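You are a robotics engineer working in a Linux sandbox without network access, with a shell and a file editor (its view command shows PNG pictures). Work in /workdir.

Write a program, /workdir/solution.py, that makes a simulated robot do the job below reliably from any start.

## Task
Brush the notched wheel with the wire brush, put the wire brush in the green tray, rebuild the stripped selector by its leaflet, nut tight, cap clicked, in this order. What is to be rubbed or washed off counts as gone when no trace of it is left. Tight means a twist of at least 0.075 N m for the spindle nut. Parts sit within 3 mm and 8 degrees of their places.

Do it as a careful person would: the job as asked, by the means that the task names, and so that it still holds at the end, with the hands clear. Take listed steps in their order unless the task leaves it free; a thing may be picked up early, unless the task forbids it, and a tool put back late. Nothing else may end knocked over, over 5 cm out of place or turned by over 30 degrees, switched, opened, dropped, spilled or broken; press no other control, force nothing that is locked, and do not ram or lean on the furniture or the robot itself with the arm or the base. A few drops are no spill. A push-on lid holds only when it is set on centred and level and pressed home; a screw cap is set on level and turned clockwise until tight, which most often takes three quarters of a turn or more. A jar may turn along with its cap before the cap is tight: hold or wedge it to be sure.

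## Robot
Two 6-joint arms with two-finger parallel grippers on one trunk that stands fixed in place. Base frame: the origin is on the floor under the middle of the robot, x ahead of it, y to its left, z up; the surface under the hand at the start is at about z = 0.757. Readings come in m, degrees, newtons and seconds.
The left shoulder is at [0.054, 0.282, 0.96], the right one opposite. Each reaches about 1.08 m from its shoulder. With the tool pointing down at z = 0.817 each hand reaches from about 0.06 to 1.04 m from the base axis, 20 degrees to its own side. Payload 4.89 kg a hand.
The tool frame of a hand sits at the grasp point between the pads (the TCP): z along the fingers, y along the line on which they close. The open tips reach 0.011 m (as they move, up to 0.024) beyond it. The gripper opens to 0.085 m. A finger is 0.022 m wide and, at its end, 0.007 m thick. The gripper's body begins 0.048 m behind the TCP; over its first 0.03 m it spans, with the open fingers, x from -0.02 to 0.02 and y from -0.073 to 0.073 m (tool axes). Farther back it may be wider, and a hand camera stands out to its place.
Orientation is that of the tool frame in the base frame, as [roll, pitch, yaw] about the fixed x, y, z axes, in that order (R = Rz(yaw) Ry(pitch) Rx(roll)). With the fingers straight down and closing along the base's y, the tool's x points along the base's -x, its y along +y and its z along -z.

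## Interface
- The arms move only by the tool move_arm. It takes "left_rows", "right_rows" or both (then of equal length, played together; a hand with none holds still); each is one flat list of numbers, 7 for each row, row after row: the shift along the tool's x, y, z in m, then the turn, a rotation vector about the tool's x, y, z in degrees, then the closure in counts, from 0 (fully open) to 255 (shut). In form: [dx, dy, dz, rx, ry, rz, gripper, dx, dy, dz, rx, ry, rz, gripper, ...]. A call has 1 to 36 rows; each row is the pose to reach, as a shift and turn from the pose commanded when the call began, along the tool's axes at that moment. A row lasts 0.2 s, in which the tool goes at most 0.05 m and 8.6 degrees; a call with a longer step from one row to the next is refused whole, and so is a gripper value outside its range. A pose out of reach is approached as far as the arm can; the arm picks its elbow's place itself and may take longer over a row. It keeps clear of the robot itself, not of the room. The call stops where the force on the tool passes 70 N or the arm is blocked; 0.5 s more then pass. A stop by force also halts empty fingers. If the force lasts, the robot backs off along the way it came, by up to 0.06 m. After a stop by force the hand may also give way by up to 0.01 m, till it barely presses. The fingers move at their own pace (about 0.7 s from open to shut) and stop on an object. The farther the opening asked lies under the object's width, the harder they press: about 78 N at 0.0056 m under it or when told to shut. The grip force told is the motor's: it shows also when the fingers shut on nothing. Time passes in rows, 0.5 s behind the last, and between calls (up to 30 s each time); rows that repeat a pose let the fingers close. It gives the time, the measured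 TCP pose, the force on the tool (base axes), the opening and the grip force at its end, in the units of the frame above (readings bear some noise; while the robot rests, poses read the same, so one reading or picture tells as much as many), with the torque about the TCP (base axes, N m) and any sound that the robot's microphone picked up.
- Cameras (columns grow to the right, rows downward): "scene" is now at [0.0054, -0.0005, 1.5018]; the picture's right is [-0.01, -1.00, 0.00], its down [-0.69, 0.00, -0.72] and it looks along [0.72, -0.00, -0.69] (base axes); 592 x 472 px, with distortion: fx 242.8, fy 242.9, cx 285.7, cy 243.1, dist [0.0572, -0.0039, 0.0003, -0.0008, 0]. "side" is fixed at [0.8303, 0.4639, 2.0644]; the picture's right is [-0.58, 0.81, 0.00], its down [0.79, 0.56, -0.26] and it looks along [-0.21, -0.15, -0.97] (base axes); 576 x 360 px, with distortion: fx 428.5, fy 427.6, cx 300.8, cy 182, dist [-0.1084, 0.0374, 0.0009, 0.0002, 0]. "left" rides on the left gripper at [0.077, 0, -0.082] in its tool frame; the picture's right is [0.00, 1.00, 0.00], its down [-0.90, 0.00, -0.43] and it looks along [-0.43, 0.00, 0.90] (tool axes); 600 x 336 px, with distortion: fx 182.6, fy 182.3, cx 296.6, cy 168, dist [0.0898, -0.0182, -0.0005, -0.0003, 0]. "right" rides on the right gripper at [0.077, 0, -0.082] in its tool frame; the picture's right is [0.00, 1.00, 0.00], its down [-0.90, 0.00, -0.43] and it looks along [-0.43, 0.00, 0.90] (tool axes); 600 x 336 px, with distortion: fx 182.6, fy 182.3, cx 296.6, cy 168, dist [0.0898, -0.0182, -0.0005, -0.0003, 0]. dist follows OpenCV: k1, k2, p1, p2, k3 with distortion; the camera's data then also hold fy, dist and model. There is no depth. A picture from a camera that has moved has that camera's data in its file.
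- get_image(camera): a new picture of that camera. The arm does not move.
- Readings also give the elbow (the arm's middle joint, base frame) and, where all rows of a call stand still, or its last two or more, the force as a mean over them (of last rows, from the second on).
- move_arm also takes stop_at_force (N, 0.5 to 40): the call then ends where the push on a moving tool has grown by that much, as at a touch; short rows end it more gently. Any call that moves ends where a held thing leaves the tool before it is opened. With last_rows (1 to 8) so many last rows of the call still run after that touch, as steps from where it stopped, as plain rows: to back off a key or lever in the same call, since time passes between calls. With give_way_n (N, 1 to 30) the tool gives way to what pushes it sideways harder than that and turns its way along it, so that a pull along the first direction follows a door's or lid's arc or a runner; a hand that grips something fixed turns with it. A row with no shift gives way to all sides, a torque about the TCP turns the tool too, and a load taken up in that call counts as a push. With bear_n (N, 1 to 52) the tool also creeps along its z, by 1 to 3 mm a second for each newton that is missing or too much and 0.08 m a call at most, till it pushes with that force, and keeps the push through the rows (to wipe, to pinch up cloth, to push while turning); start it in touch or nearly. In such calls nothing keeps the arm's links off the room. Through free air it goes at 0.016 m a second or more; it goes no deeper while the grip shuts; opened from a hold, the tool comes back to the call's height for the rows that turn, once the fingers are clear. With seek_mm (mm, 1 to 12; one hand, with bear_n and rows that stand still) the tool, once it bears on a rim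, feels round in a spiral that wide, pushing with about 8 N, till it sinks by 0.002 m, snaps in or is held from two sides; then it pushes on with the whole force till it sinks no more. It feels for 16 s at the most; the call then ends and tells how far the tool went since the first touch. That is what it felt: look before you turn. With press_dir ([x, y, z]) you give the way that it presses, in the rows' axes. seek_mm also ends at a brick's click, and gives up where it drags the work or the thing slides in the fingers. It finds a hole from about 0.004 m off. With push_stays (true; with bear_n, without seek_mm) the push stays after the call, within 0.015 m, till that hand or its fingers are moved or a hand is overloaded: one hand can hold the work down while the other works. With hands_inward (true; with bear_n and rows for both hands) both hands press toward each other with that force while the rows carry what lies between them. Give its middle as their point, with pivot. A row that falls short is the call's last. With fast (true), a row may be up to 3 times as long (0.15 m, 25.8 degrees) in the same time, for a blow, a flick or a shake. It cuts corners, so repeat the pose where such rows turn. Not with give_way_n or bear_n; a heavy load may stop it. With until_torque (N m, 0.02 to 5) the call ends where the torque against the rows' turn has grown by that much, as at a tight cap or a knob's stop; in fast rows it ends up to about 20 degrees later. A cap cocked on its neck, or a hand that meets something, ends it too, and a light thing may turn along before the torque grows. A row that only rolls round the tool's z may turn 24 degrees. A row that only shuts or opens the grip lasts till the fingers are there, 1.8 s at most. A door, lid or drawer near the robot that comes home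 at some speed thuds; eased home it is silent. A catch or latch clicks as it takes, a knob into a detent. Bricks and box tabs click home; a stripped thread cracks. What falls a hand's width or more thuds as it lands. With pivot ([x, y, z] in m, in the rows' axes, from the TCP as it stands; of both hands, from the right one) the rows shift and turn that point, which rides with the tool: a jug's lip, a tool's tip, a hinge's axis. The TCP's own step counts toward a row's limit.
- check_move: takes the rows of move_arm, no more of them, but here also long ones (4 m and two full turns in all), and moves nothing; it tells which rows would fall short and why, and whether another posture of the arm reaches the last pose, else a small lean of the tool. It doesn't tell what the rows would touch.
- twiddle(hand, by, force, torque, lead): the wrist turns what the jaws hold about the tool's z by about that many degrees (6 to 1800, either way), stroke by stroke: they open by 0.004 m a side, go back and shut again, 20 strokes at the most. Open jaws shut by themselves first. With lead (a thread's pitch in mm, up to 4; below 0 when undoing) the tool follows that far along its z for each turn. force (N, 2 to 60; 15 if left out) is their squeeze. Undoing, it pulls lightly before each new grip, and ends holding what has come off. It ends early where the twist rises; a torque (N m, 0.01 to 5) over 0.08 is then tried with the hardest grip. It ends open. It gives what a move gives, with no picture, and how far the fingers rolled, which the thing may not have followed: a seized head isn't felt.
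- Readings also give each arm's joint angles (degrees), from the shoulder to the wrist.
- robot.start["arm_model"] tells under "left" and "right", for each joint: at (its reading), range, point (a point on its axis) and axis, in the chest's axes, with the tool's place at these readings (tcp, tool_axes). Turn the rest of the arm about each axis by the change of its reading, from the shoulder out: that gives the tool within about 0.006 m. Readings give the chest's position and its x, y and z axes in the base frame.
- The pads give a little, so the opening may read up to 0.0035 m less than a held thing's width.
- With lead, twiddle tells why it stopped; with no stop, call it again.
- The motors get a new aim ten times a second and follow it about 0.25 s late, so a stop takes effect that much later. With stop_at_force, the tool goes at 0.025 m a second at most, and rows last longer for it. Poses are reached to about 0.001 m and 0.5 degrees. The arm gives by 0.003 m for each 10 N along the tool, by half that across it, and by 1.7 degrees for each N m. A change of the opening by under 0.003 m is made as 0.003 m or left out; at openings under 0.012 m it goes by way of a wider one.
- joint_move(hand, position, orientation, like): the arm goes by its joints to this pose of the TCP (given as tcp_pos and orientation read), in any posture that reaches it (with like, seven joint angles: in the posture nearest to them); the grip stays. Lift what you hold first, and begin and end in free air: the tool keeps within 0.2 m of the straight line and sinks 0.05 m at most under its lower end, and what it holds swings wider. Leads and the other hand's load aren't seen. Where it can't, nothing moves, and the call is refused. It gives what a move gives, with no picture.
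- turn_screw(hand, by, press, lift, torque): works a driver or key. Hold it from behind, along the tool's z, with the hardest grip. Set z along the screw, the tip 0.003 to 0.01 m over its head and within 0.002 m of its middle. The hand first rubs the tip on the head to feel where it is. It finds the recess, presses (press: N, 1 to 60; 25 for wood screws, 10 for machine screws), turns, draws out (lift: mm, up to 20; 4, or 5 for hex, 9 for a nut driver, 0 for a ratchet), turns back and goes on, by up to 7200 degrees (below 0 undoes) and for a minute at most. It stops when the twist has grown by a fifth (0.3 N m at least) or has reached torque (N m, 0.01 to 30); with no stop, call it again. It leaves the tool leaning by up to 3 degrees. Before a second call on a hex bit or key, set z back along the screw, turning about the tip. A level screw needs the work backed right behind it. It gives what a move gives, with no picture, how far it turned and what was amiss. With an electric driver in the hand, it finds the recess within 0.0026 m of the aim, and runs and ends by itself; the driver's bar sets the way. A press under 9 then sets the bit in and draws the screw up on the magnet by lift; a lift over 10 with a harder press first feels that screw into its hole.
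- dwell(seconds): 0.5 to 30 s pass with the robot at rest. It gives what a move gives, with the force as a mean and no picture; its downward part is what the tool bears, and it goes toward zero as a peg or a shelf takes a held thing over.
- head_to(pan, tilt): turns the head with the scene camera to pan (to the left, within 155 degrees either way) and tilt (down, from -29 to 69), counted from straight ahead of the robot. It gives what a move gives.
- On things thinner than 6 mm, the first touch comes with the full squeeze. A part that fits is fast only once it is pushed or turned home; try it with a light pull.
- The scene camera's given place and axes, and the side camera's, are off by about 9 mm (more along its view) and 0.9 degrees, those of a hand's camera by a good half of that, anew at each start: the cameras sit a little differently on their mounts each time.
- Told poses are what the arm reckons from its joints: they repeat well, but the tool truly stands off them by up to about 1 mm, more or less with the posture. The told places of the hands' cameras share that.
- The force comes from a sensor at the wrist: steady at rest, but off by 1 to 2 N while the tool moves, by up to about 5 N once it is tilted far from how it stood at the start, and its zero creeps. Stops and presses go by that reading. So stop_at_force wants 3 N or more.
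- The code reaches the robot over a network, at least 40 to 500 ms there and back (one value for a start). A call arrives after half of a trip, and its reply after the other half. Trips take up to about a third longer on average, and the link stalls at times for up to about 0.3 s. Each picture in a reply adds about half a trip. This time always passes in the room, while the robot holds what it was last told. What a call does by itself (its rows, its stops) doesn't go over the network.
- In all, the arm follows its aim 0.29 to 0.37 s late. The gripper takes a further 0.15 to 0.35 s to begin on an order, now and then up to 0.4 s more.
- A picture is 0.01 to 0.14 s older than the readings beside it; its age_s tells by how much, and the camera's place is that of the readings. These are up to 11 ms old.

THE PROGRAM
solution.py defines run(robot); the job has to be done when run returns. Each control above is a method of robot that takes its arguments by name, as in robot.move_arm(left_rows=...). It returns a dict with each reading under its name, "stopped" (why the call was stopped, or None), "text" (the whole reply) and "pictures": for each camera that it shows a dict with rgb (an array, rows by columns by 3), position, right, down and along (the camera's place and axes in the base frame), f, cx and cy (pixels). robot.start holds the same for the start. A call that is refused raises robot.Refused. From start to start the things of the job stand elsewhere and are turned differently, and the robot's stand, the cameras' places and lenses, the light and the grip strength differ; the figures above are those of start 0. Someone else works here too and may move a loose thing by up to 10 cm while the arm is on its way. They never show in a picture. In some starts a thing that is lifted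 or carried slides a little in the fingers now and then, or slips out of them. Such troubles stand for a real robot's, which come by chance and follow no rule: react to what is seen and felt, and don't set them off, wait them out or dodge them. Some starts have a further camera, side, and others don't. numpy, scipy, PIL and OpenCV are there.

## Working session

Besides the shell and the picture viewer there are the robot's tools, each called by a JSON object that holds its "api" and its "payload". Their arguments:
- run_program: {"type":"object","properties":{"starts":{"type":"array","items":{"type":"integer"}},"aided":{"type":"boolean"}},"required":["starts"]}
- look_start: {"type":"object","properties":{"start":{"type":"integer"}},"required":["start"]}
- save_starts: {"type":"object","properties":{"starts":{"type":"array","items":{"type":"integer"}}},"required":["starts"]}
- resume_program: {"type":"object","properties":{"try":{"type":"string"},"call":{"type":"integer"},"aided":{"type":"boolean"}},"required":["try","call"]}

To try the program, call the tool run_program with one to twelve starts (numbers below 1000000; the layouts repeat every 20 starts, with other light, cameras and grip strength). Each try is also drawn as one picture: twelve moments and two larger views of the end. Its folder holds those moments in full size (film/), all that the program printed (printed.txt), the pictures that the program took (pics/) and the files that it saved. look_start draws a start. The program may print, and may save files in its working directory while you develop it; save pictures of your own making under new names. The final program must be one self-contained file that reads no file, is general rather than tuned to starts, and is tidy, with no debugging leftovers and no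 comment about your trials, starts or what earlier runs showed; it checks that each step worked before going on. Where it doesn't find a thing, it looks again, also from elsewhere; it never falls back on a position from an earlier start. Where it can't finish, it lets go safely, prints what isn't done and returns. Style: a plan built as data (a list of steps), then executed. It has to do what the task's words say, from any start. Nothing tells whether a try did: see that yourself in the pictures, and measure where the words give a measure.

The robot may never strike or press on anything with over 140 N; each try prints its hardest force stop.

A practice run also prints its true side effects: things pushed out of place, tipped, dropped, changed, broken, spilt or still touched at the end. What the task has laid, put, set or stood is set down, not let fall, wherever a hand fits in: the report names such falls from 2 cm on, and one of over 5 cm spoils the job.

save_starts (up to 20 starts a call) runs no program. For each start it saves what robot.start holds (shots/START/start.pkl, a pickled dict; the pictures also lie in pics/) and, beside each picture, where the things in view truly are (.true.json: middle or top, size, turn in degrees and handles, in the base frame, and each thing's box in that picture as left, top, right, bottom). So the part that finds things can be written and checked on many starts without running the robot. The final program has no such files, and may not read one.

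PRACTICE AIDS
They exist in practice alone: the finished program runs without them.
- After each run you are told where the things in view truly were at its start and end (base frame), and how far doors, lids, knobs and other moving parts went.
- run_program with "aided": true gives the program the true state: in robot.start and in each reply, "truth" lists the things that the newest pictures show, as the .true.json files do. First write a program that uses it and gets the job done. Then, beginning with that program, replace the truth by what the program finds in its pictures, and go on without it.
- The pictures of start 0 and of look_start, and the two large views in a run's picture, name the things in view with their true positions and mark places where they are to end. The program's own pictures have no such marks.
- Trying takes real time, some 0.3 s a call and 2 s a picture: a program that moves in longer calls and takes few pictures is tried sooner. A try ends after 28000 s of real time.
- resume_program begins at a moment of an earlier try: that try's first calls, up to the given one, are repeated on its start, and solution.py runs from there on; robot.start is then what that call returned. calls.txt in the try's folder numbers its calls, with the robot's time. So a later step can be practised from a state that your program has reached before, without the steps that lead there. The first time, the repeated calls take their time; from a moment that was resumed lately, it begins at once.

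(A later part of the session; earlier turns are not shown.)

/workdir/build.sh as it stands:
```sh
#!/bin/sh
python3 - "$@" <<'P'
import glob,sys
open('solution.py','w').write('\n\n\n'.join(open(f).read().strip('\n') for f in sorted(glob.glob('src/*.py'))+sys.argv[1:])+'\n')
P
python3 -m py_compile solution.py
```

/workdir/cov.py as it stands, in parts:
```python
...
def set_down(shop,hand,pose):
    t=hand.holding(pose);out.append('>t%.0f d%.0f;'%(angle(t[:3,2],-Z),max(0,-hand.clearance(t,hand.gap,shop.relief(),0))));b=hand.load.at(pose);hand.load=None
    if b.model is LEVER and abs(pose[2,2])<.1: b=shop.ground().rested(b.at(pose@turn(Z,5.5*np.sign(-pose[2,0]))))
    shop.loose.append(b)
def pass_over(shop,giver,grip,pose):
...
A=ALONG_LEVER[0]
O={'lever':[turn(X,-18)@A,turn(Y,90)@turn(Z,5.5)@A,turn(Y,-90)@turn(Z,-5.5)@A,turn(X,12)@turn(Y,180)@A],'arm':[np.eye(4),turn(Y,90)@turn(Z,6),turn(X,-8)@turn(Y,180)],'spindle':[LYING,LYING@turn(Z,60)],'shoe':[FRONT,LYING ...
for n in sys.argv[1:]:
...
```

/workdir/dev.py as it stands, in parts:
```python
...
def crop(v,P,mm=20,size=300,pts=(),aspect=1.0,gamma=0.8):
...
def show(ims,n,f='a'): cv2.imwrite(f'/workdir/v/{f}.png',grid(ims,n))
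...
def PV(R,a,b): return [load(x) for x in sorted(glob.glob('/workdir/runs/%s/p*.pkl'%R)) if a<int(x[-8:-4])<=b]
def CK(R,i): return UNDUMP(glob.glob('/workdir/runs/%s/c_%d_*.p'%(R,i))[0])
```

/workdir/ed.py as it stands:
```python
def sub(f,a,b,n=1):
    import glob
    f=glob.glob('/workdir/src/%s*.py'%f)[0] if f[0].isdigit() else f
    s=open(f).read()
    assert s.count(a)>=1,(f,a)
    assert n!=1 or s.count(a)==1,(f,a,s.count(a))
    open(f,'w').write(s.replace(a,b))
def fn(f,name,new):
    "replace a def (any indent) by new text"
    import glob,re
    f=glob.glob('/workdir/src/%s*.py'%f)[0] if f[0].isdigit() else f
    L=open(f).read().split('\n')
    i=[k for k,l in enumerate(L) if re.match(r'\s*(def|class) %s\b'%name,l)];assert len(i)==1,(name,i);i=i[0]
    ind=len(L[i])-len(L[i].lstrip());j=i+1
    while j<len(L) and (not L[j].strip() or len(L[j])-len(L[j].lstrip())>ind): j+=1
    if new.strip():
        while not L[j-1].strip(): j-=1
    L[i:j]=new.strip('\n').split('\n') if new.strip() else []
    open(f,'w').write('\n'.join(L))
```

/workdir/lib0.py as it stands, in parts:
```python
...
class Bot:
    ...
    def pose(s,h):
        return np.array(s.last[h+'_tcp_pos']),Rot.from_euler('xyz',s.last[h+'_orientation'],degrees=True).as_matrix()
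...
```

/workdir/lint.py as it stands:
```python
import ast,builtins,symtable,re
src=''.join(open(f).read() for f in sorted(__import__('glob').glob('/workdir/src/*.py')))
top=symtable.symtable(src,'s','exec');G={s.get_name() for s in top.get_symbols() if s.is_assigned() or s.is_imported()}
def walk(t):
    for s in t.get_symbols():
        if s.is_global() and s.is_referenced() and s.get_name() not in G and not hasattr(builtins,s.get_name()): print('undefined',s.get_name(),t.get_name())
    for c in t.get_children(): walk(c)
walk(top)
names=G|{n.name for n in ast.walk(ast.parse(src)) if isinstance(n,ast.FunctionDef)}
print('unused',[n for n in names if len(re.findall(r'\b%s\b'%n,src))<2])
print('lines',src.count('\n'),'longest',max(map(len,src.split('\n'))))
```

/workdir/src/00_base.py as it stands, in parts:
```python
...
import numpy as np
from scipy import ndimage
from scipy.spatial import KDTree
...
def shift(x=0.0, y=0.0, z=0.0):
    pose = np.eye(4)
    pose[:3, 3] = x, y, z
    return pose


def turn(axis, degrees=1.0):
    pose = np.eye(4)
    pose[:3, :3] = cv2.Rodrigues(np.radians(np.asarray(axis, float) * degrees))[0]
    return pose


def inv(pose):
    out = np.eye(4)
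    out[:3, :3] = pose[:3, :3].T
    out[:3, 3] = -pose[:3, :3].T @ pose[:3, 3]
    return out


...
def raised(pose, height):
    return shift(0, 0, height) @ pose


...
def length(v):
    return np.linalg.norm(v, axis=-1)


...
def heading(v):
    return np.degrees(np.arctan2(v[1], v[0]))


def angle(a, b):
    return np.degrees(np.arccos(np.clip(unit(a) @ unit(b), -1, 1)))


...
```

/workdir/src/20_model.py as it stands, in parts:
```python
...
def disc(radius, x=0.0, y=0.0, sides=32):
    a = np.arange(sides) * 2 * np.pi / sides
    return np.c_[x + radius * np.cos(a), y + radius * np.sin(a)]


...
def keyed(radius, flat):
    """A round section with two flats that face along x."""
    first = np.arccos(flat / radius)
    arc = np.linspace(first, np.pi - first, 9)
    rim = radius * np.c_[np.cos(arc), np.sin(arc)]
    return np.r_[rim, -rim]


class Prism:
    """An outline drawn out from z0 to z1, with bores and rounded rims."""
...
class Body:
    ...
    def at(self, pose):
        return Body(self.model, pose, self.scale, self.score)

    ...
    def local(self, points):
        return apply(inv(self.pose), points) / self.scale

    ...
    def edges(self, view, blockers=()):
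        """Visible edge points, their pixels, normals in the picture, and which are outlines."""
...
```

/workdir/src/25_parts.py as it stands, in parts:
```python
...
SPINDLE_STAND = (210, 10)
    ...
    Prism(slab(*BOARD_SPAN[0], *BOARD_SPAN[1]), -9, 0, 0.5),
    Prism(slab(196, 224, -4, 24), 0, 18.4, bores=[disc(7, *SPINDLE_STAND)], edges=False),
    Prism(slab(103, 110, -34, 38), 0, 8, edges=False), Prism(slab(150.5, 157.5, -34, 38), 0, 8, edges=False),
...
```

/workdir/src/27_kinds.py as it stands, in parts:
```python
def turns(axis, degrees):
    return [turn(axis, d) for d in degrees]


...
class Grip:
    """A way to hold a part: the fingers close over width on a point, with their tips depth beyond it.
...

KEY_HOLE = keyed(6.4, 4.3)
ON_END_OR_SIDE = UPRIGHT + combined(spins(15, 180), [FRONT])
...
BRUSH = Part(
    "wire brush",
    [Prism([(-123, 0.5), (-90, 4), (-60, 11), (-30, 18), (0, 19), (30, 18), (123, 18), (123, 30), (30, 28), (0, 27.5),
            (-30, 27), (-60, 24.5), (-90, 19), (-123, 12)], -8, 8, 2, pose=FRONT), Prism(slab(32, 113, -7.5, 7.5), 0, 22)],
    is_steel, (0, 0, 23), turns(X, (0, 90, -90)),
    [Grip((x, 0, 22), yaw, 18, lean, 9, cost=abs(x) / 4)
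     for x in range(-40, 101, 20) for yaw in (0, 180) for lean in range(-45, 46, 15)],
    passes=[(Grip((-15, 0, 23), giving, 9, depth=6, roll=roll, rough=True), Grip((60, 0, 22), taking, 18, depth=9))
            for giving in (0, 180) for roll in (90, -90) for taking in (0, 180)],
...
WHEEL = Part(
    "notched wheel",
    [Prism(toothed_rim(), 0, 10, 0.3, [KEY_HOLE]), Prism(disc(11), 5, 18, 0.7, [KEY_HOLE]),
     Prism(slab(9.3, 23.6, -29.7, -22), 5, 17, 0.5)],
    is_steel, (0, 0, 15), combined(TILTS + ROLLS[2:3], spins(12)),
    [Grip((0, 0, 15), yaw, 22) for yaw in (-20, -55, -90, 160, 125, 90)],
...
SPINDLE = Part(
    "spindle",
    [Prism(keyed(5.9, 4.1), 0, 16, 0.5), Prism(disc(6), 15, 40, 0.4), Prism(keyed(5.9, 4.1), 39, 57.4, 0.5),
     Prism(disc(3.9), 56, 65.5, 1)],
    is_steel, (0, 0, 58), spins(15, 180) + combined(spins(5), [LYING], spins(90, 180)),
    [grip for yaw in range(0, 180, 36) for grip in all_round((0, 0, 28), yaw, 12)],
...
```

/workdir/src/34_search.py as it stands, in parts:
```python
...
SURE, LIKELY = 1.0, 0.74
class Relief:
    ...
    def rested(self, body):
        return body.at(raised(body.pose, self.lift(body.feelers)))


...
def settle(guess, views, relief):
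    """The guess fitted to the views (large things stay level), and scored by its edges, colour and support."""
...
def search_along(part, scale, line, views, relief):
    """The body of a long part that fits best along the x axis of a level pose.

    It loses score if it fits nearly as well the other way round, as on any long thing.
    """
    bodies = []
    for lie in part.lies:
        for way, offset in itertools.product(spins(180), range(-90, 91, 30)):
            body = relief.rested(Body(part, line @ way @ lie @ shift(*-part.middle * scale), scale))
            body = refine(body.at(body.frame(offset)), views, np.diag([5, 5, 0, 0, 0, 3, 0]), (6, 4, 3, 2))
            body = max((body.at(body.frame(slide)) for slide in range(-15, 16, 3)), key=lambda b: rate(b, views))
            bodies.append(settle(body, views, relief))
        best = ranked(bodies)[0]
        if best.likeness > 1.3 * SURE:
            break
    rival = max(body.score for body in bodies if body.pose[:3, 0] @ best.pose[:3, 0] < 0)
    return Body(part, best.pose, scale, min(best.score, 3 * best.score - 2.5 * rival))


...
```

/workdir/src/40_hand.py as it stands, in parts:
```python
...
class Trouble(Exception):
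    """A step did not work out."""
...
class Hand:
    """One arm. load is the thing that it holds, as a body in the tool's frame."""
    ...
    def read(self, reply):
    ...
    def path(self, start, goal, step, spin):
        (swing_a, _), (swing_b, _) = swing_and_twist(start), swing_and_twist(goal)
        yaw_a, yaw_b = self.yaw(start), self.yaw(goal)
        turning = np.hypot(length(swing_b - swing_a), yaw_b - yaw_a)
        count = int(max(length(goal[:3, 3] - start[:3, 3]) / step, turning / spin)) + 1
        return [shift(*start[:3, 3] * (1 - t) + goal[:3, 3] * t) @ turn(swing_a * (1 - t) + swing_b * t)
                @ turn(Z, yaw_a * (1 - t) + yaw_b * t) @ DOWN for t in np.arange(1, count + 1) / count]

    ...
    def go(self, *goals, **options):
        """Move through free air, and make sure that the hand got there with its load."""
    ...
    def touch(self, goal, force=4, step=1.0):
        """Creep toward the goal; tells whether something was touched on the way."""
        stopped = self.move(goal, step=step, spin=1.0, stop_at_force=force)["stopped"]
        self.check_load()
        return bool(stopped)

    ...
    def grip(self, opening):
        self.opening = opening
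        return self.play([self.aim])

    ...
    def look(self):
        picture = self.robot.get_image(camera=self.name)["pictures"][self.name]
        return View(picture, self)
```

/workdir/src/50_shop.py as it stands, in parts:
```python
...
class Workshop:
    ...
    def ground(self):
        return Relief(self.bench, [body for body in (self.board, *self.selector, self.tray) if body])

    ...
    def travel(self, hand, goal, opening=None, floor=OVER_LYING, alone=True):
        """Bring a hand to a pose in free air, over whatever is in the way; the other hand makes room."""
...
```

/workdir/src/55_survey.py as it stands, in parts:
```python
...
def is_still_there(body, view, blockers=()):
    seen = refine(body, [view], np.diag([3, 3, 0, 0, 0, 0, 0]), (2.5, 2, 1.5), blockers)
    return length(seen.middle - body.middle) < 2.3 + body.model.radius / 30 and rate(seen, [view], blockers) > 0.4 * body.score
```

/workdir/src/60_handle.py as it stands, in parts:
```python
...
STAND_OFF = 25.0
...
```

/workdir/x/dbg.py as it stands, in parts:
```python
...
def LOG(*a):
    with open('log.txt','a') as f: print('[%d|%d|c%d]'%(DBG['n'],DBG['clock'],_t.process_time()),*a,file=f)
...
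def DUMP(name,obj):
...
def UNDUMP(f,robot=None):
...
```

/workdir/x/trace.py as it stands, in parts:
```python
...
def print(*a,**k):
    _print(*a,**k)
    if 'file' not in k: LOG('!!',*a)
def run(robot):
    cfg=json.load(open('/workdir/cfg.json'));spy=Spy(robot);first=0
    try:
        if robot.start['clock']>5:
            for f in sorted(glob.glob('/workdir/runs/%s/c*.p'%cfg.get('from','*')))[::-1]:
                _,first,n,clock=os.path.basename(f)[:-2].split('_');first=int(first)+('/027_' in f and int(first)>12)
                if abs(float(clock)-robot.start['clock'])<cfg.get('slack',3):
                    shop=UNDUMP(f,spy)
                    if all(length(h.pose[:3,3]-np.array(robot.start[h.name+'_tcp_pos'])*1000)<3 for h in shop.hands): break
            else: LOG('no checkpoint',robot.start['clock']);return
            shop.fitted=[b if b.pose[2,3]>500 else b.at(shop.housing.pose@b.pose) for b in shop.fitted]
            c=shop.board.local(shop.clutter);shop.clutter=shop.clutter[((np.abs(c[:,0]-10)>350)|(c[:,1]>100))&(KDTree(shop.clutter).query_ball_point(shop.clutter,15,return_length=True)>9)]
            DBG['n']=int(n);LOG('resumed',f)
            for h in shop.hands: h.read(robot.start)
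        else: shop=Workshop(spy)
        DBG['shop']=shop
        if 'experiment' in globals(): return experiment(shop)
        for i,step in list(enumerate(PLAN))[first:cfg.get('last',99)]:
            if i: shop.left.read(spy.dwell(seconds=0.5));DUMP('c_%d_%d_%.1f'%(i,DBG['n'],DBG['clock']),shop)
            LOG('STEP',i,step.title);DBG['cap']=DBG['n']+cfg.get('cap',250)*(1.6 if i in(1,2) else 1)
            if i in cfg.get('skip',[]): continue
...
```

View /workdir/v/a.png

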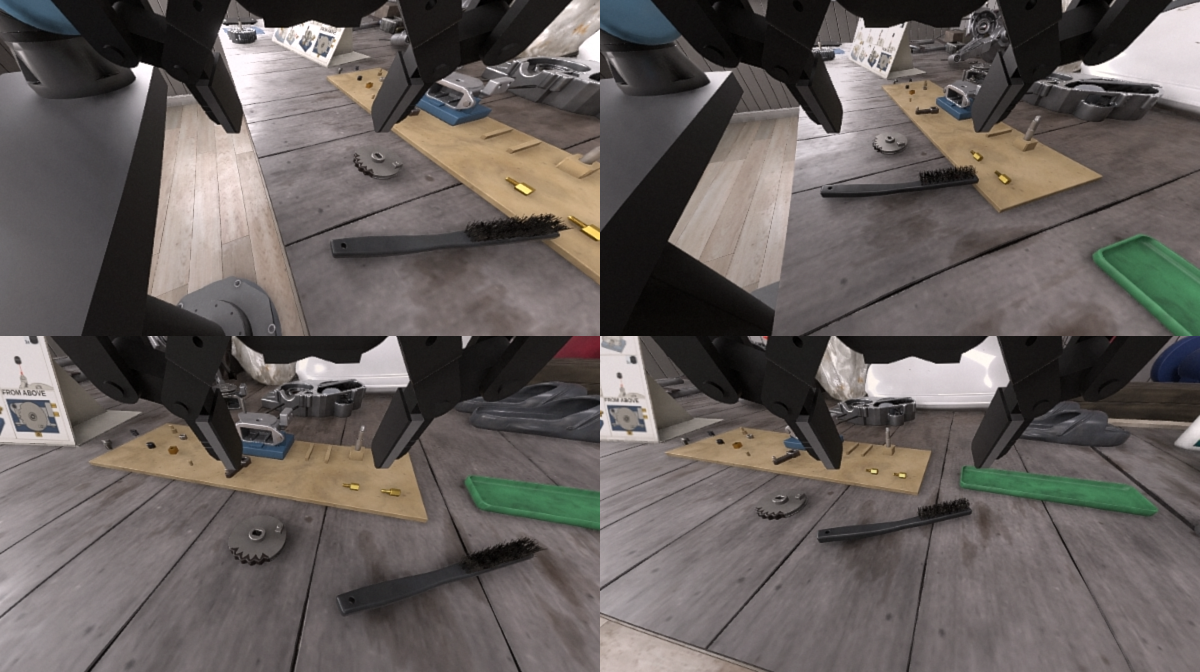

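```bash
cd /workdir && X='rate\|STATE\|housing moved' ./st 032_start36 6 | cut -c1-150 | head -50;  X='rate' ./st 032_start36 15 16 | cut -c1-170 | sed 's/STATE.*adju/STATE.. adju/' | head -90
```

```text
438 STEP 6 put in the spindle
447 confirm spindle L1.72 [205.5 10.1 34.3] y109 t0
456 pick left w 8.2 ah 0.0 open 16 cost 43 tilt 0
462 !! put in the spindle: the fingers missed the spindle
472 confirm spindle L1.77 [205.1 9.7 31.4] y109 t0
481 pick left w 8.2 ah 0.0 open 16 cost 43 tilt 0
487 !! put in the spindle: the fingers missed the spindle
498 confirm spindle L1.72 [204.9 10.6 34.3] y111 t0
507 pick left w 8.2 ah 0.0 open 16 cost 42 tilt 0
513 !! put in the spindle: the fingers missed the spindle
523 confirm spindle L1.79 [205.2 9.8 31.4] y111 t0
533 pick left w 8.2 ah 0.0 open 16 cost 43 tilt 0
539 !! put in the spindle: the fingers missed the spindle
549 confirm spindle L1.85 [205.2 9.9 31.4] y113 t0
558 pick left w 8.2 ah 0.0 open 16 cost 42 tilt 0
564 !! put in the spindle: the fingers missed the spindle
575 confirm spindle L1.74 [205. 10. 31.4] y40 t0
584 pick right w 8.2 ah 0.0 open 16 cost 42 tilt 0
590 !! put in the spindle: the fingers missed the spindle
599 confirm spindle L1.82 [205.3 10.5 31.4] y1 t0
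608 pick left w 8.2 ah 0.0 open 16 cost 42 tilt 0
613 gap 7.6 of 8.0
616 true-held [-0.1 -0.6 -0.4] tilt 0 dyaw -0 
619 true-held [-0.9 -0.2 1. ] tilt 0 dyaw 0 SLID
619 hold [0.28]
622 touch [0.3 0.4 25.9] y-0 gap 7.6 F [-0.1 -0.4 0.1] Tz -0.01
633 SEAT spindle L2.04 [-0. 0.9 -0.7] [-0. 0. 1.] [0.3]
634 STEP 7 put on the notched wheel
 File "solution.py", line 2498, in run
 if not carry_out(shop,step): LOG('FAILED');break
 ~~~~~~~~~^^^^^^^^^^^
 File "solution.py", line 2342, in carry_out
 step.action(shop, **step.details)
 ~~~~~~~~~~~^^^^^^^^^^^^^^^^^^^^^^
 File "solution.py", line 2229, in fit
 if not is_still_there(shop.housing, shop.look_from(hand, above, OVER_LYING), shop.fitted):
 ~~~~~~~~~~~~~~^^^^^^^^^^^^^^^^^^^^^^^^^
 File "solution.py", line 1445, in look_from
 self.travel(hand, pose, None if hand.load else FULL_GAP, floor)
 ~~~~~~~~~~~^^^^^^^^^^^^^^^^^^^^^^^^^^^^^^^^^^^^^^^^^^^^^^^^^^^^
 File "solution.py", line 1441, in travel
 hand.go(start)
 ~~~~~~~^^^^^^^
 File "solution.py", line 2540, in _go2
 try: return _go(h,*g,**k)
 ~~~^^^^^^^^^^
 File "solution.py", line 1293, in go
 stopped = self.move(*way, **options)["stopped"]
 ~~~~~~~~~^^^^^^^^^^^^^^^^^
 File "solution.py", line 1286, in move
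1025 STEP 15 plug in the back cable adjuster
1034 confirm adjuster L1.55 [199.8 -97.6 4.9] y-0 t0
1043 STATE h-93 whee 1,0,75 y-2 t0 | arm 0,-21,35 y-1 t0 | spin 1,1,58 y-3 t0 | spri -44,27,69 y-63 t0 | leve -43,15,75 y1 t3 | shoe 1,-48,39 y178 t0 
1043 pick right w 12.7 ah 6.5 open 20 cost 49 tilt 0
1049 gap 12.4 of 12.4
1052 true-held [0.8 0.4 -0.3] tilt 90 dyaw 90 
1055 hold [-0.16]
1057 touch [69.9 32.1 69.4] y0 gap 12.4 F [0.7 -0.4 -0.2] Tz 0.05
1058 touch [61.7 32.3 69.6] y0 gap 12.4 F [0.9 -1.6 -0.2] Tz 0.05
1059 touch [61.7 32.2 69.2] y0 gap 12.4 F [0.7 -0.7 0.7] Tz 0.07
1070 STATE h-93 whee 1,0,75 y-2 t0 | arm 0,-21,35 y-1 t0 | spin 0,1,58 y-3 t0 | spri -43,26,69 y-63 t0 | leve -43,15,75 y1 t3 | shoe 1,-48,39 y178 t0 
1070 SEAT adjuster L1.39 [1. 0.3 -0.3] [-3. 1. -2.] [-2. -1.2]
1071 STEP 16 plug in the front cable adjuster
1080 confirm adjuster L1.64 [262.2 -97.2 4.8] y0 t0
1089 STATE h-93 whee 1,0,75 y-2 t0 | arm 0,-21,35 y-1 t0 | spin 0,1,58 y-3 t0 | spri -43,26,69 y-63 t0 | leve -43,15,75 y1 t3 | shoe 1,-48,39 y178 t0 
1089 pick right w 12.7 ah 6.5 open 20 cost 48 tilt 0
1095 gap 12.4 of 12.4
1098 true-held [0.2 -0. 0.6] tilt 90 dyaw 90 
1101 hold [-0.13]
1103 touch [74.7 10.1 63.5] y-0 gap 12.4 F [-0.5 -0.9 -0.6] Tz 0.07
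1104 touch [74.7 10.4 63.5] y-0 gap 12.4 F [-0.2 -1.1 -0.6] Tz 0.06
1106 true-held [1.1 -0.6 0.2] tilt 90 dyaw 90 
1106 hold [0.07]
1108 touch [74.7 10.7 64. ] y0 gap 12.4 F [-0.1 -1.6 -0.3] Tz 0.1
1109 touch [74.7 10.9 64. ] y0 gap 12.4 F [0. -1.2 -0.3] Tz 0.09
1111 true-held [0.2 -0.1 -0.6] tilt 90 dyaw 90 
1111 hold [0.14]
1113 touch [74.6 9.1 63.8] y0 gap 12.4 F [0.4 -1.4 -0.4] Tz 0.1
1114 touch [74.6 9.1 63.9] y0 gap 12.4 F [0. -2. -0.1] Tz 0.1
1116 true-held [0.8 0.2 0.8] tilt 90 dyaw 90 
1116 hold [0.03]
1118 touch [74.8 9.8 62.8] y0 gap 12.4 F [0.2 -1.1 -0.8] Tz 0.07
1119 touch [74.7 9.9 62.9] y0 gap 12.4 F [0. -1.4 -0.8] Tz 0.07
1121 true-held [0.8 -0.1 0.3] tilt 90 dyaw 90 
1121 hold [-0.18]
1123 touch [73.4 9.8 65.8] y-0 gap 12.4 F [0.1 -1.6 2. ] Tz 0.05
1124 touch [73.5 9.7 65.7] y-0 gap 12.4 F [0.2 -0.8 0.3] Tz 0.05
1125 !! plug in the front cable adjuster: the cable adjuster does not go home
1128 touch [109.6 -236.5 -3.8] y-60 gap 12.4 F [0.4 -0.5 -0.7] Tz 0.04
1140 confirm adjuster L1.41 [107.4 -230.2 -3.3] y-61 t0
1150 STATE h-93 whee 1,0,75 y-2 t0 | arm 0,-21,35 y-1 t0 | spin 0,1,58 y-3 t0 | spri -44,26,69 y-62 t0 | leve -43,15,75 y1 t2 | shoe 0,-48,39 y178 t0 
1150 pick right w 12.7 ah 6.5 open 20 cost 43 tilt 0
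1155 gap 12.4 of 12.4
1158 true-held [0.8 -0.5 0.6] tilt 90 dyaw 90 
1161 hold [0.46]
1163 touch [72.3 10.7 52.1] y-0 gap 12.4 F [-0.5 -0.8 -0.8] Tz 0.04
1165 true-held [0.2 -0.6 0.4] tilt 91 dyaw 90 
1165 hold [-0.15]
1167 touch [72.3 11.7 52.8] y-1 gap 12.4 F [-0.3 -1.6 -0.2] Tz 0.09
1169 true-held [-0.3 0.3 0.6] tilt 91 dyaw 90 
1169 hold [-0.07]
1171 touch [72.1 9.3 52.1] y0 gap 12.4 F [0. -1.5 -0.6] Tz 0.1
1173 true-held [-0.1 0.5 0.5] tilt 90 dyaw 90 
1173 hold [0.04]
1175 touch [72. 11.2 52.3] y-0 gap 12.4 F [-0.2 -1.5 -0.6] Tz 0.08
1177 true-held [0.1 -0.2 0.7] tilt 91 dyaw 89 
1177 hold [-0.12]
1179 touch [71.7 10.2 53.2] y0 gap 12.4 F [0. -0.8 -1.2] Tz 0.05
1180 !! plug in the front cable adjuster: the cable adjuster does not go home
1183 touch [105.9 -240.4 -2.8] y-61 gap 12.4 F [0.1 -0.3 -0.9] Tz 0.05
1195 confirm adjuster L1.42 [103.5 -233.8 -3. ] y-62 t0
1206 housing moved [1.24 0.64] 0.12
1206 STATE h-93 whee 0,-1,75 y-2 t0 | arm -1,-21,35 y-1 t0 | spin 0,1,58 y-3 t0 | spri -45,27,69 y-60 t0 | leve -44,15,75 y1 t2 | shoe 0,-48,39 y178 t
1206 pick right w 12.7 ah 6.5 open 20 cost 44 tilt 0
1212 gap 12.4 of 12.4
1214 force [-3.7 -2.9 24. ] [0.08 -0.06 0.07] z 872.5
1215 force [-6.2 -3.4 45.6] [0.21 -0.18 -0.07] z 872.4
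1215 GO miss [-0.54 0.6 12.05] [13.9 -0.63 0.66] at [683.5 31.8 872.4] [33.2, 42.7, 0.0, 94.4, 175.0, 113.8, -61.4] [-6.2 -3.4 45.6]
1215 !! plug in the front cable adjuster: the right hand was held up
1216 force [-5.4 -2.3 32.7] [0.13 -0.14 0.1 ] z 872.7
1217 force [-1.8 -0.6 17.9] [0.14 -0.1 0.09] z 872.8
1217 GO miss [0.7 0.1 -7.3] [-0.8 0.01 -0.28] at [684.2 31.9 872.8] [33.1, 42.4, 0.0, 94.2, 173.9, 113.4, -61.4] [-1.8 -0.6 17.9]
1217 !! plug in the front cable adjuster: the right hand was held up
1221 touch [95. -253.4 -2.6] y-65 gap 12.4 F [0.1 0.1 -1.3] Tz 0.04
1233 search adjuster L1.33 [92.7 -246.1 -2.8] y-66 t3
1233 confirm adjuster L1.33 [92.7 -246.3 -2.3] y-65 t0
1250 search housing L2.30 [-1.9 2.3 28.6] y-0 t0
1264 search housing L2.42 [0.4 0.7 19.9] y-1 t0
1278 search housing L2.26 [0.3 2.4 8.7] y-3 t0
1278 !! plug in the front cable adjuster: the housing is not to be found
1287 confirm adjuster L1.38 [42.7 -406.5 -0.1] y-83 t0
1304 search housing L2.60 [-0.1 3.8 1.7] y-9 t0
1319 search housing L2.25 [0. 3.4 0.1] y-44 t0
1327 housing moved [1.95 -0.67] -0.46
1327 STATE h-93 whee 1,0,75 y-2 t0 | arm 0,-21,35 y-1 t0 | spin 1,1,58 y-3 t0 | spri -44,27,69 y-60 t0 | leve -43,15,75 y1 t2 | shoe 1,-48,39 y178 t0 
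1327 pick right w 12.7 ah 6.5 open 20 cost 57 tilt 0
1332 gap 12.4 of 12.4
1332 CRASH Traceback (most recent call last):
 File "solution.py", line 2498, in run
 if not carry_out(shop,step): LOG('FAILED');break
```

```bash
cd /workdir && cat > t.py <<'E'
from dev import *
for R in ('032_start36','032_start35','032_start39'):
  for i in (12,14,15,16,17):
    try: s=CK(R,i)
    except IndexError: continue
    Rm=s.housing.pose[:3,:3]; print(R,i,'%.1e'%np.abs(Rm.T@Rm-np.eye(3)).max(),end=' | ')
  print()
shop=CK('032_start36',6)
V=PV('032_start36',438,447)
b=[b for b in shop.loose if b.model is SPINDLE][0]
g=shop.ground()
for a in range(0,180,15):
    s=settle(b.at(b.pose@turn(Z,a)),V,g); print(a,'%.0f'%heading((inv(b.pose)@s.pose)[:3,0]),'%.2f'%s.likeness,b.local(s.middle))
s0=settle(b,V,g);s1=settle(b.at(b.pose@turn(Z,109)),V,g)
show([crop(v,b.middle+10*Z,35,300) for v in V]+[crop(v,b.middle+10*Z,35,300,[s.edges(v)[0]]) for s in (s0,s1) for v in V],4)
E
python3 t.py
```

```text
032_start36 12 1.4e-05 | 032_start36 14 3.7e-04 | 032_start36 15 3.3e-03 | 032_start36 16 2.9e-02 | 
032_start35 12 8.9e-09 | 032_start35 14 2.4e-07 | 032_start35 15 2.2e-06 | 032_start35 16 1.9e-05 | 032_start35 17 1.7e-04 | 
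032_start39 12 6.9e-08 | 032_start39 14 1.9e-06 | 032_start39 15 1.7e-05 | 032_start39 16 1.5e-04 | 032_start39 17 1.4e-03 | 
0 0 0.12 [ 0.47  1.42 32.58]
15 0 0.12 [ 0.47  1.41 32.58]
30 34 0.20 [ 0.48  1.39 32.92]
45 34 0.20 [ 0.47  1.38 33.04]
60 54 0.10 [ 0.5   1.36 33.08]
75 64 0.10 [ 0.37  1.22 33.26]
90 101 1.50 [ 0.49  1.36 32.78]
105 104 1.49 [ 0.5   1.35 32.65]
120 111 1.55 [ 0.49  1.3  32.74]
135 112 1.56 [ 0.49  1.33 32.91]
150 160 0.11 [ 0.49  1.35 33.2 ]
165 180 0.13 [ 0.46  1.4  32.62]
```

View /workdir/v/a.png

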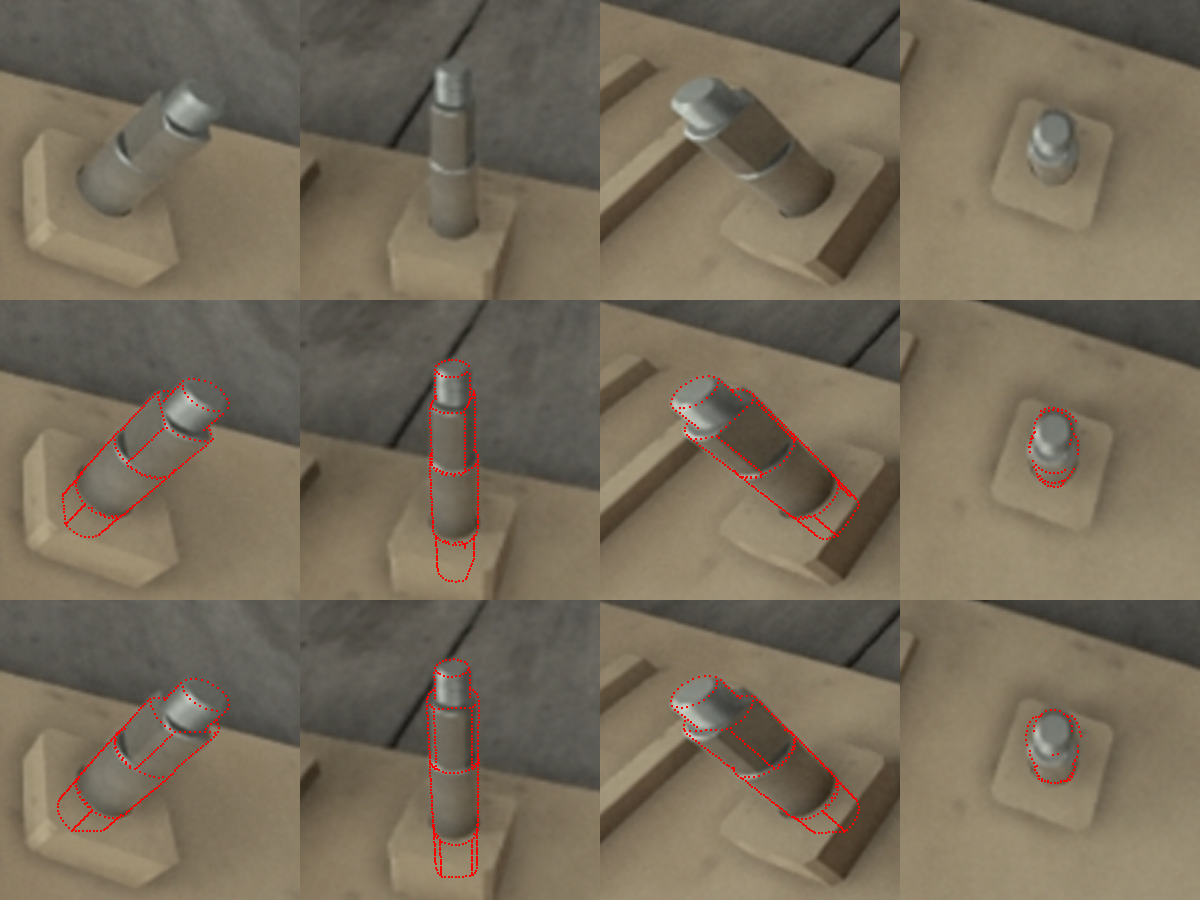

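```bash
cd /workdir && cat > t.py <<'E'
from ed import *
fn('00','inv','')
sub('00','from scipy import ndimage','from numpy.linalg import inv\nfrom scipy import ndimage')
sub('25','bores=[disc(7, *SPINDLE_STAND)]','bores=[disc(9.5, *SPINDLE_STAND)]')
sub('27','''    is_steel, (0, 0, 23), turns(X, (0, 90, -90)),
    [Grip((x, 0, 22), yaw, 18, lean, 9, cost=abs(x) / 4)
     for x in range(-40, 101, 20) for yaw in (0, 180) for lean in range(-45, 46, 15)],
''','''    is_steel, (0, 0, 23), turns(X, (0, 90, -90)) + [turn(X, 180) @ turn(Y, 1.2)],
    [Grip((x, 0, 22), yaw, 18, lean, depth, cost=abs(x) / 4, roll=roll)
     for roll, depth, last in ((0, 9, 100), (180, 3, 0)) for x in range(-40, last + 1, 20)
     for yaw in (0, 180) for lean in range(-45, 46, 15)],
    rests=turns(X, (0, 128, -128)),
''')
sub('34','best.likeness > 1.3 * SURE','best.likeness > 1.5 * SURE')
sub('x/trace.py',"""            for f in sorted(glob.glob('/workdir/runs/%s/c*.p'%cfg.get('from','*')))[::-1]:
                _,first,n,clock=os.path.basename(f)[:-2].split('_');first=int(first)+('/027_' in f and int(first)>12)
""","""            for f in sorted(glob.glob('/workdir/runs/%s/c*.p'%cfg.get('from','*')))[::-1]:
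                if 'force' in cfg:
                    f=cfg['force'];shop=UNDUMP(f,spy);_,first,n,clock=os.path.basename(f)[:-2].split('_');first=int(first)
                    for h in shop.hands: h.read(robot.start);h.aim=h.pose;h.opening=0 if h.load else h.gap
                    break
                _,first,n,clock=os.path.basename(f)[:-2].split('_');first=int(first)
""")
sub('x/trace.py',"""            c=shop.board.local(shop.clutter);shop.clutter=shop.clutter[((np.abs(c[:,0]-10)>350)|(c[:,1]>100))&(KDTree(shop.clutter).query_ball_point(shop.clutter,15,return_length=True)>9)]
""","")
E
python3 t.py; sed -n 30,48p src/00_base.py; cat > t.py <<'E'
from dev import *
import dev
shop=CK('032_start36',6)
b=[b for b in shop.loose if b.model is SPINDLE][0]
g=shop.ground()
for a,c in ((438,447),(462,472),(564,575)):
    V=PV('032_start36',a,c)
    print([ '%.2f'%settle(b.at(b.pose@turn(Z,a)),V,g).likeness for a in range(0,180,20)])
shop=CK('032_start34',2);g=shop.ground();H=shop.housing.pose
for (a,c),p,y in (((343,351),(217.8,-243.6,5.7),76),((417,427),(295,-221,5.7),30)):
    V=PV('032_start34',a,c);t=time.time()
    r=search_along(BRUSH,shop.scale,H@shift(*p)@turn(Z,y),V,g);print(r.likeness,angle(r.pose[:3,2],Z),heading(r.pose[:3,0]),r.middle,time.time()-t)
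w=[b for b in shop.loose if b.model is WHEEL][0];br=[b for b in shop.loose if b.model is BRUSH][0]
w.pose=g.rested(w.at(H@shift(85,-222,0)@turn(Z,90))).pose
br.pose=g.rested(br.at(H@shift(300,-260,0)@turn(Z,90))).pose;br.score=0
DUMP('/workdir/x/c_2_313_0',shop)
E
python3 t.py; grep -n "^31[0-5]" runs/032_start34/calls.txt | cut -c1-100; sed -i "s/'brush':turns(X,(90,-90))/'brush':turns(X,(90,-90,180))/; s/^    shop.loose.append(b)/    if b.model is BRUSH and -.9<pose[2,2]<-.3: b=shop.ground().rested(b.at(pose@turn(X,-38*np.sign(pose[2,1]))))\n    shop.loose.append(b)/" cov.py; python3 cov.py brush wheel
```

```text
def turn(axis, degrees=1.0):
    pose = np.eye(4)
    pose[:3, :3] = cv2.Rodrigues(np.radians(np.asarray(axis, float) * degrees))[0]
    return pose


def apply(pose, points):
    return np.asarray(points, float) @ pose[:3, :3].T + pose[:3, 3]


def rotvec(pose):
    return Rotation.from_matrix(pose[:3, :3]).as_rotvec(degrees=True)


def nudge(step):
    """The pose of a small step: three shifts, then three turns."""
    return shift(*step[:3]) @ turn(step[3:6])


['1.72', '1.73', '1.86', '1.68', '1.70', '1.72', '1.69', '1.67', '1.78']
['1.80', '1.81', '1.75', '1.63', '1.66', '1.66', '1.70', '1.57', '1.79']
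['1.73', '1.73', '1.80', '1.63', '1.67', '1.66', '1.58', '1.50', '1.74']
0.9630662349159236 178.80000000000004 -17.682766400043842 [ 454.88 -127.89  772.4 ] 8.648052453994751
1.7594300019949165 178.80000000000004 -63.644441246420904 [ 472.54 -205.15  767.3 ] 8.815484523773193
310:310 667.9 s move_arm
311:311 668.2 s get_image
312:312 670.3 s move_arm
313:313 670.7 s get_image
314:314 672.9 s move_arm
315:315 677.3 s move_arm
brush 0 free l w9 c17 t0 PASS >t0 d0; OK 0s
brush 0 edge l w9 c19 t0 PASS >t0 d0; OK 0s
brush 1 free l w9 c17 t0 PASS >t0 d0; OK 0s
brush 1 edge l w9 c18 t0 PASS >t0 d0; OK 0s
brush 2 free r w18 c22 t0 >t52 d5; r w9 c22 t0 PASS >t0 d0; OK 1s
brush 2 edge r w18 c22 t0 >t52 d5; r w9 c22 t0 PASS >t0 d0; OK 1s
wheel 0 free l w77 c22 t30 PASS >t30 d0; OK 0s
wheel 0 edge l w76.7925 c91 t0 >t0 d0; r w77 c22 t30 PASS >t30 d0; OK 2s
```

```bash
cd /workdir && for d in runs/027_* runs/03[012]_*; do grep -h "confirm spindle\| of [78]\.[0-9]$" $d/log.txt | sed 's/^[^]]*] *//; s/ was.*//; s/confirm spindle//; s/  */ /g' | head -2| tr '\n' ' '; grep -h -A12 " of [78]\.[0-9]$" $d/log.txt | grep -m1 "true-held" | sed 's/.*tilt/tilt/'; done
```

```text
 L2.05 [209.8 10.4 32.2] y-1 t0 gap 7.9 of 8.2 tilt 20 dyaw -0 
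 L1.74 [207.1 9.7 31.6] y0 t0 gap 7.9 of 8.0 tilt 20 dyaw -1 
 L2.00 [205.5 11.3 31.5] y1 t0 gap 7.7 of 8.0 tilt 20 dyaw 0 
 L2.02 [199.6 10. 30.6] y1 t0 gap 7.5 of 7.8 tilt 20 dyaw 0 
 L1.92 [198.9 8.2 30.5] y2 t0 gap 7.6 of 7.8 tilt 20 dyaw 0 
 L1.94 [203.1 9.3 31.1] y-3 t0 gap 7.7 of 7.9 tilt 0 dyaw 0 
 L2.05 [199.9 9.2 30.6] y-1 t0 gap 7.7 of 7.8 tilt 0 dyaw -1 
 L1.45 [194.7 8.5 29.9] y-1 t0 gap 7.6 of 7.6 tilt 1 dyaw 0 
 L2.02 [199.8 9.7 30.7] y1 t0 gap 7.5 of 7.8 tilt 1 dyaw -0 
 L1.79 [200.8 9. 30.8] y-1 t0 gap 7.7 of 7.8 tilt 1 dyaw -0 
 L1.96 [198.7 9.6 30.3] y1 t0 gap 7.6 of 7.7 tilt 0 dyaw 0 
 L1.80 [204. 10.7 31.2] y-1 t0  L1.62 [ -52.2 -226.7 23. ] y180 t0 tilt 1 dyaw -0 
 L1.93 [195.1 9.6 29.8] y2 t0 gap 7.6 of 7.6 tilt 1 dyaw -1 
 L1.72 [194.2 8.8 29.8] y0 t0 gap 7.3 of 7.6 tilt 1 dyaw 0 
 L2.03 [200. 9.7 30.6] y2 t0 gap 7.5 of 7.8 tilt 0 dyaw -0 
 L1.96 [198.6 9.2 30.5] y1 t0 gap 7.8 of 7.7  L2.17 [205.7 9.6 31.5] y-1 t0 gap 8.0 of 8.0 tilt 0 dyaw -0 
 L1.81 [209.7 9.8 32.2] y-1 t0 gap 8.0 of 8.2 tilt 0 dyaw -1 
 L1.72 [205.5 10.1 34.3] y109 t0  L1.77 [205.1 9.7 31.4] y109 t0 tilt 0 dyaw -0 
 L1.59 [198.3 9.7 30.4] y1 t0 gap 7.7 of 7.7 tilt 0 dyaw -0 
 L2.05 [200.2 10.6 30.8] y1 t0 gap 7.6 of 7.8 tilt 1 dyaw 0 
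 L1.63 [199.8 9.9 30.6] y0 t0 gap 7.5 of 7.8 tilt 0 dyaw -1 
```

```bash
cd /workdir && cat > t.py <<'E'
from ed import *
sub('27','KEY_HOLE = keyed(6.4, 4.3)','KEY, KEY_HOLE = keyed(5.9, 4.1), keyed(6.4, 4.3)')
sub('27','''    [Prism(keyed(5.9, 4.1), 0, 16, 0.5), Prism(disc(6), 15, 40, 0.4), Prism(keyed(5.9, 4.1), 39, 57.4, 0.5),
     Prism(disc(3.9), 56, 65.5, 1)],''','''    [Prism(KEY, 0, 16, 0.5), Prism(disc(6), 15, 40, 0.4), Prism(KEY, 39, 57.4, 0.5), Prism(disc(3.9), 56, 65.5, 1)],''')
fn('60','pick','''
def feel_for_flats(hold):
    """Gauge the standing spindle from several sides, and grip it where it is thinnest."""
    hand, gaps = hold.hand, {0: hold.hand.gap}

    def grip_turned(degrees):
        hand.grip(hold.opening)
        hand.go(hold.tool @ turn(Z, degrees))
        hand.grip(0)
        gaps[degrees] = hand.gap

    def misfit(flats):
        return np.std([gap - hold.body.scale * np.ptp(KEY @ turn(Z, degrees - flats)[:2, 0]) for degrees, gap in gaps.items()])

    for degrees in range(-75, 76, 30):
        grip_turned(degrees)
    grip_turned(min(range(-90, 90), key=misfit))


def pick(shop, body, hold):
    hand, tool, name = hold.hand, hold.tool, body.model.name
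    ready, width = tool @ shift(0, 0, -STAND_OFF), hold.grip.width * body.scale
    shop.travel(hand, ready, hold.opening)
    if not is_still_there(body, hand.look()):
        raise Trouble(f"the {name} has been moved")
    hand.touch(tool, force=6, step=4)
    if length((hand.pose - tool)[:3, 3]) > 2:
        hand.go(ready, step=8)
        raise Trouble(f"the fingers met something at the {name}")
    hand.grip(0)
    if body.model is SPINDLE and not hold.grip.rough and hand.gap > width + 0.7:
        feel_for_flats(hold)
    if hand.gap < 3 or abs(hand.gap - width) > 2 and not hold.grip.rough:
        hand.grip(hold.opening)
        hand.go(hand.aim @ shift(0, 0, -STAND_OFF), step=8)
        raise Trouble(f"the fingers missed the {name}")
    held = inv(tool) @ hold.body.pose
    held[:3, 3] += (inv(hand.pose) @ tool)[:3, 3] * [1, 0, 1]
    hand.load, hand.heard_snap = hold.body.at(held), False
    shop.loose.remove(body)
    hand.go(raised(hand.aim, STAND_OFF), step=5)
''')
E
python3 t.py; cat > x/e_sp.py <<'E'
_cf=confirm
def confirm(shop,b):
    r=_cf(shop,b)
    if r and r.model is SPINDLE: r=r.at(r.pose@turn(Z,52))
    return r
_gr=Hand.grip
def _gr2(h,o):
    r=_gr(h,o)
    if o==0: LOG('   grip',h.name,'%.1f'%h.gap,h.force,h.torque)
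    return r
Hand.grip=_gr2
E
echo '{"cap":300,"force":"/workdir/x/c_2_313_0.p","from":"032_*","last":12}' > cfg.json; ./build.sh; python3 lint.py; ./build.sh x/dbg.py x/trace.py x/e_sp.py
```

```text
unused []
lines 2371 longest 138
```

{"api": "resume_program", "payload": {"try": "032_start34", "call": 313, "aided": true}}

```text
start 34: the program ran to its end; ended at 1809 s after 482 calls; force stops 0; side effects: none; picture: runs/033_start34/film.png
truly, at the start (base frame, m): wire brush middle [0.847, -0.148, 0.768], turned 66.0 degrees; notched wheel middle [0.651, -0.064, 0.776], turned -164.0 degrees; green tray top [0.616, -0.442, 0.758], turned -96.0 degrees; shift arm middle [0.628, 0.093, 0.772], turned -104.0 degrees; selector spindle middle [0.71, -0.127, 0.794], turned -94.0 degrees; lever spring middle [0.728, 0.386, 0.761], turned 129.0 degrees; detent lever middle [0.667, 0.395, 0.76], turned -48.0 degrees; brass shoe middle [0.661, 0.241, 0.768], turned 18.0 degrees; cable adjuster middle [0.607, -0.115, 0.768], turned -4.0 degrees; cable adjuster middle [0.602, -0.176, 0.768], turned -4.0 degrees; spindle nut middle [0.718, 0.258, 0.767], turned 17.0 degrees; black pivot cap middle [0.67, 0.296, 0.768], turned 37.0 degrees; green tray middle [0.616, -0.442, 0.761], turned -96.0 degrees; selector housing middle [0.717, 0.071, 0.805], turned -94.0 degrees; gear selector leaflet middle [0.727, 0.679, 0.894], turned -83.0 degrees; roller lever middle [0.963, 0.311, 0.808], turned to 0.0 degrees (shut 0.0, open 18.0)
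truly, at the end (base frame, m): wire brush middle [0.508, -0.191, 0.764], turned -71.0 degrees; notched wheel middle [0.488, 0.004, 0.763], turned -4.0 degrees; green tray top [0.616, -0.442, 0.758], turned -96.0 degrees; shift arm middle [0.628, 0.093, 0.772], turned -104.0 degrees; selector spindle middle [0.71, -0.127, 0.794], turned -94.0 degrees; lever spring middle [0.728, 0.386, 0.761], turned 129.0 degrees; detent lever middle [0.667, 0.395, 0.76], turned -48.0 degrees; brass shoe middle [0.661, 0.241, 0.768], turned 18.0 degrees; cable adjuster middle [0.607, -0.115, 0.768], turned -4.0 degrees; cable adjuster middle [0.602, -0.176, 0.768], turned -4.0 degrees; spindle nut middle [0.718, 0.258, 0.767], turned 17.0 degrees; black pivot cap middle [0.67, 0.296, 0.768], turned 37.0 degrees; green tray middle [0.616, -0.442, 0.761], turned -96.0 degrees; selector parts board middle [0.673, 0.065, 0.768], turned -94.0 degrees; selector housing middle [0.717, 0.071, 0.805], turned -94.0 degrees; gear selector leaflet middle [0.74, 0.684, 0.894], turned -86.0 degrees
truly, parts that move: roller lever turns from 0 (shut) to 18 (open) degrees: 0 at the start, 0 to 0 on the way, 0 at the end; selector wheel turns from -36 (shut) to 36 (open) degrees: 0 at the start, 0 to 0 on the way, 0 at the end; degreaser spray trigger turns from 0 (shut) to 20 (open) degrees: -0 at the start, -0 to -0 on the way, -0 at the end; lever roller turns from 0 (shut) to 360 (open) degrees: 0.1 at the start, 0.1 to 0.1 on the way, 0.1 at the end
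brush the notched wheel: the right hand was held up
brush the notched wheel: the wire brush is not to be found
brush the notched wheel: the fingers missed the wire brush
brush the notched wheel: the fingers met something at the wire brush
brush the notched wheel: the fingers met something at the wire brush
brush the notched wheel: the wire brush has been moved
```

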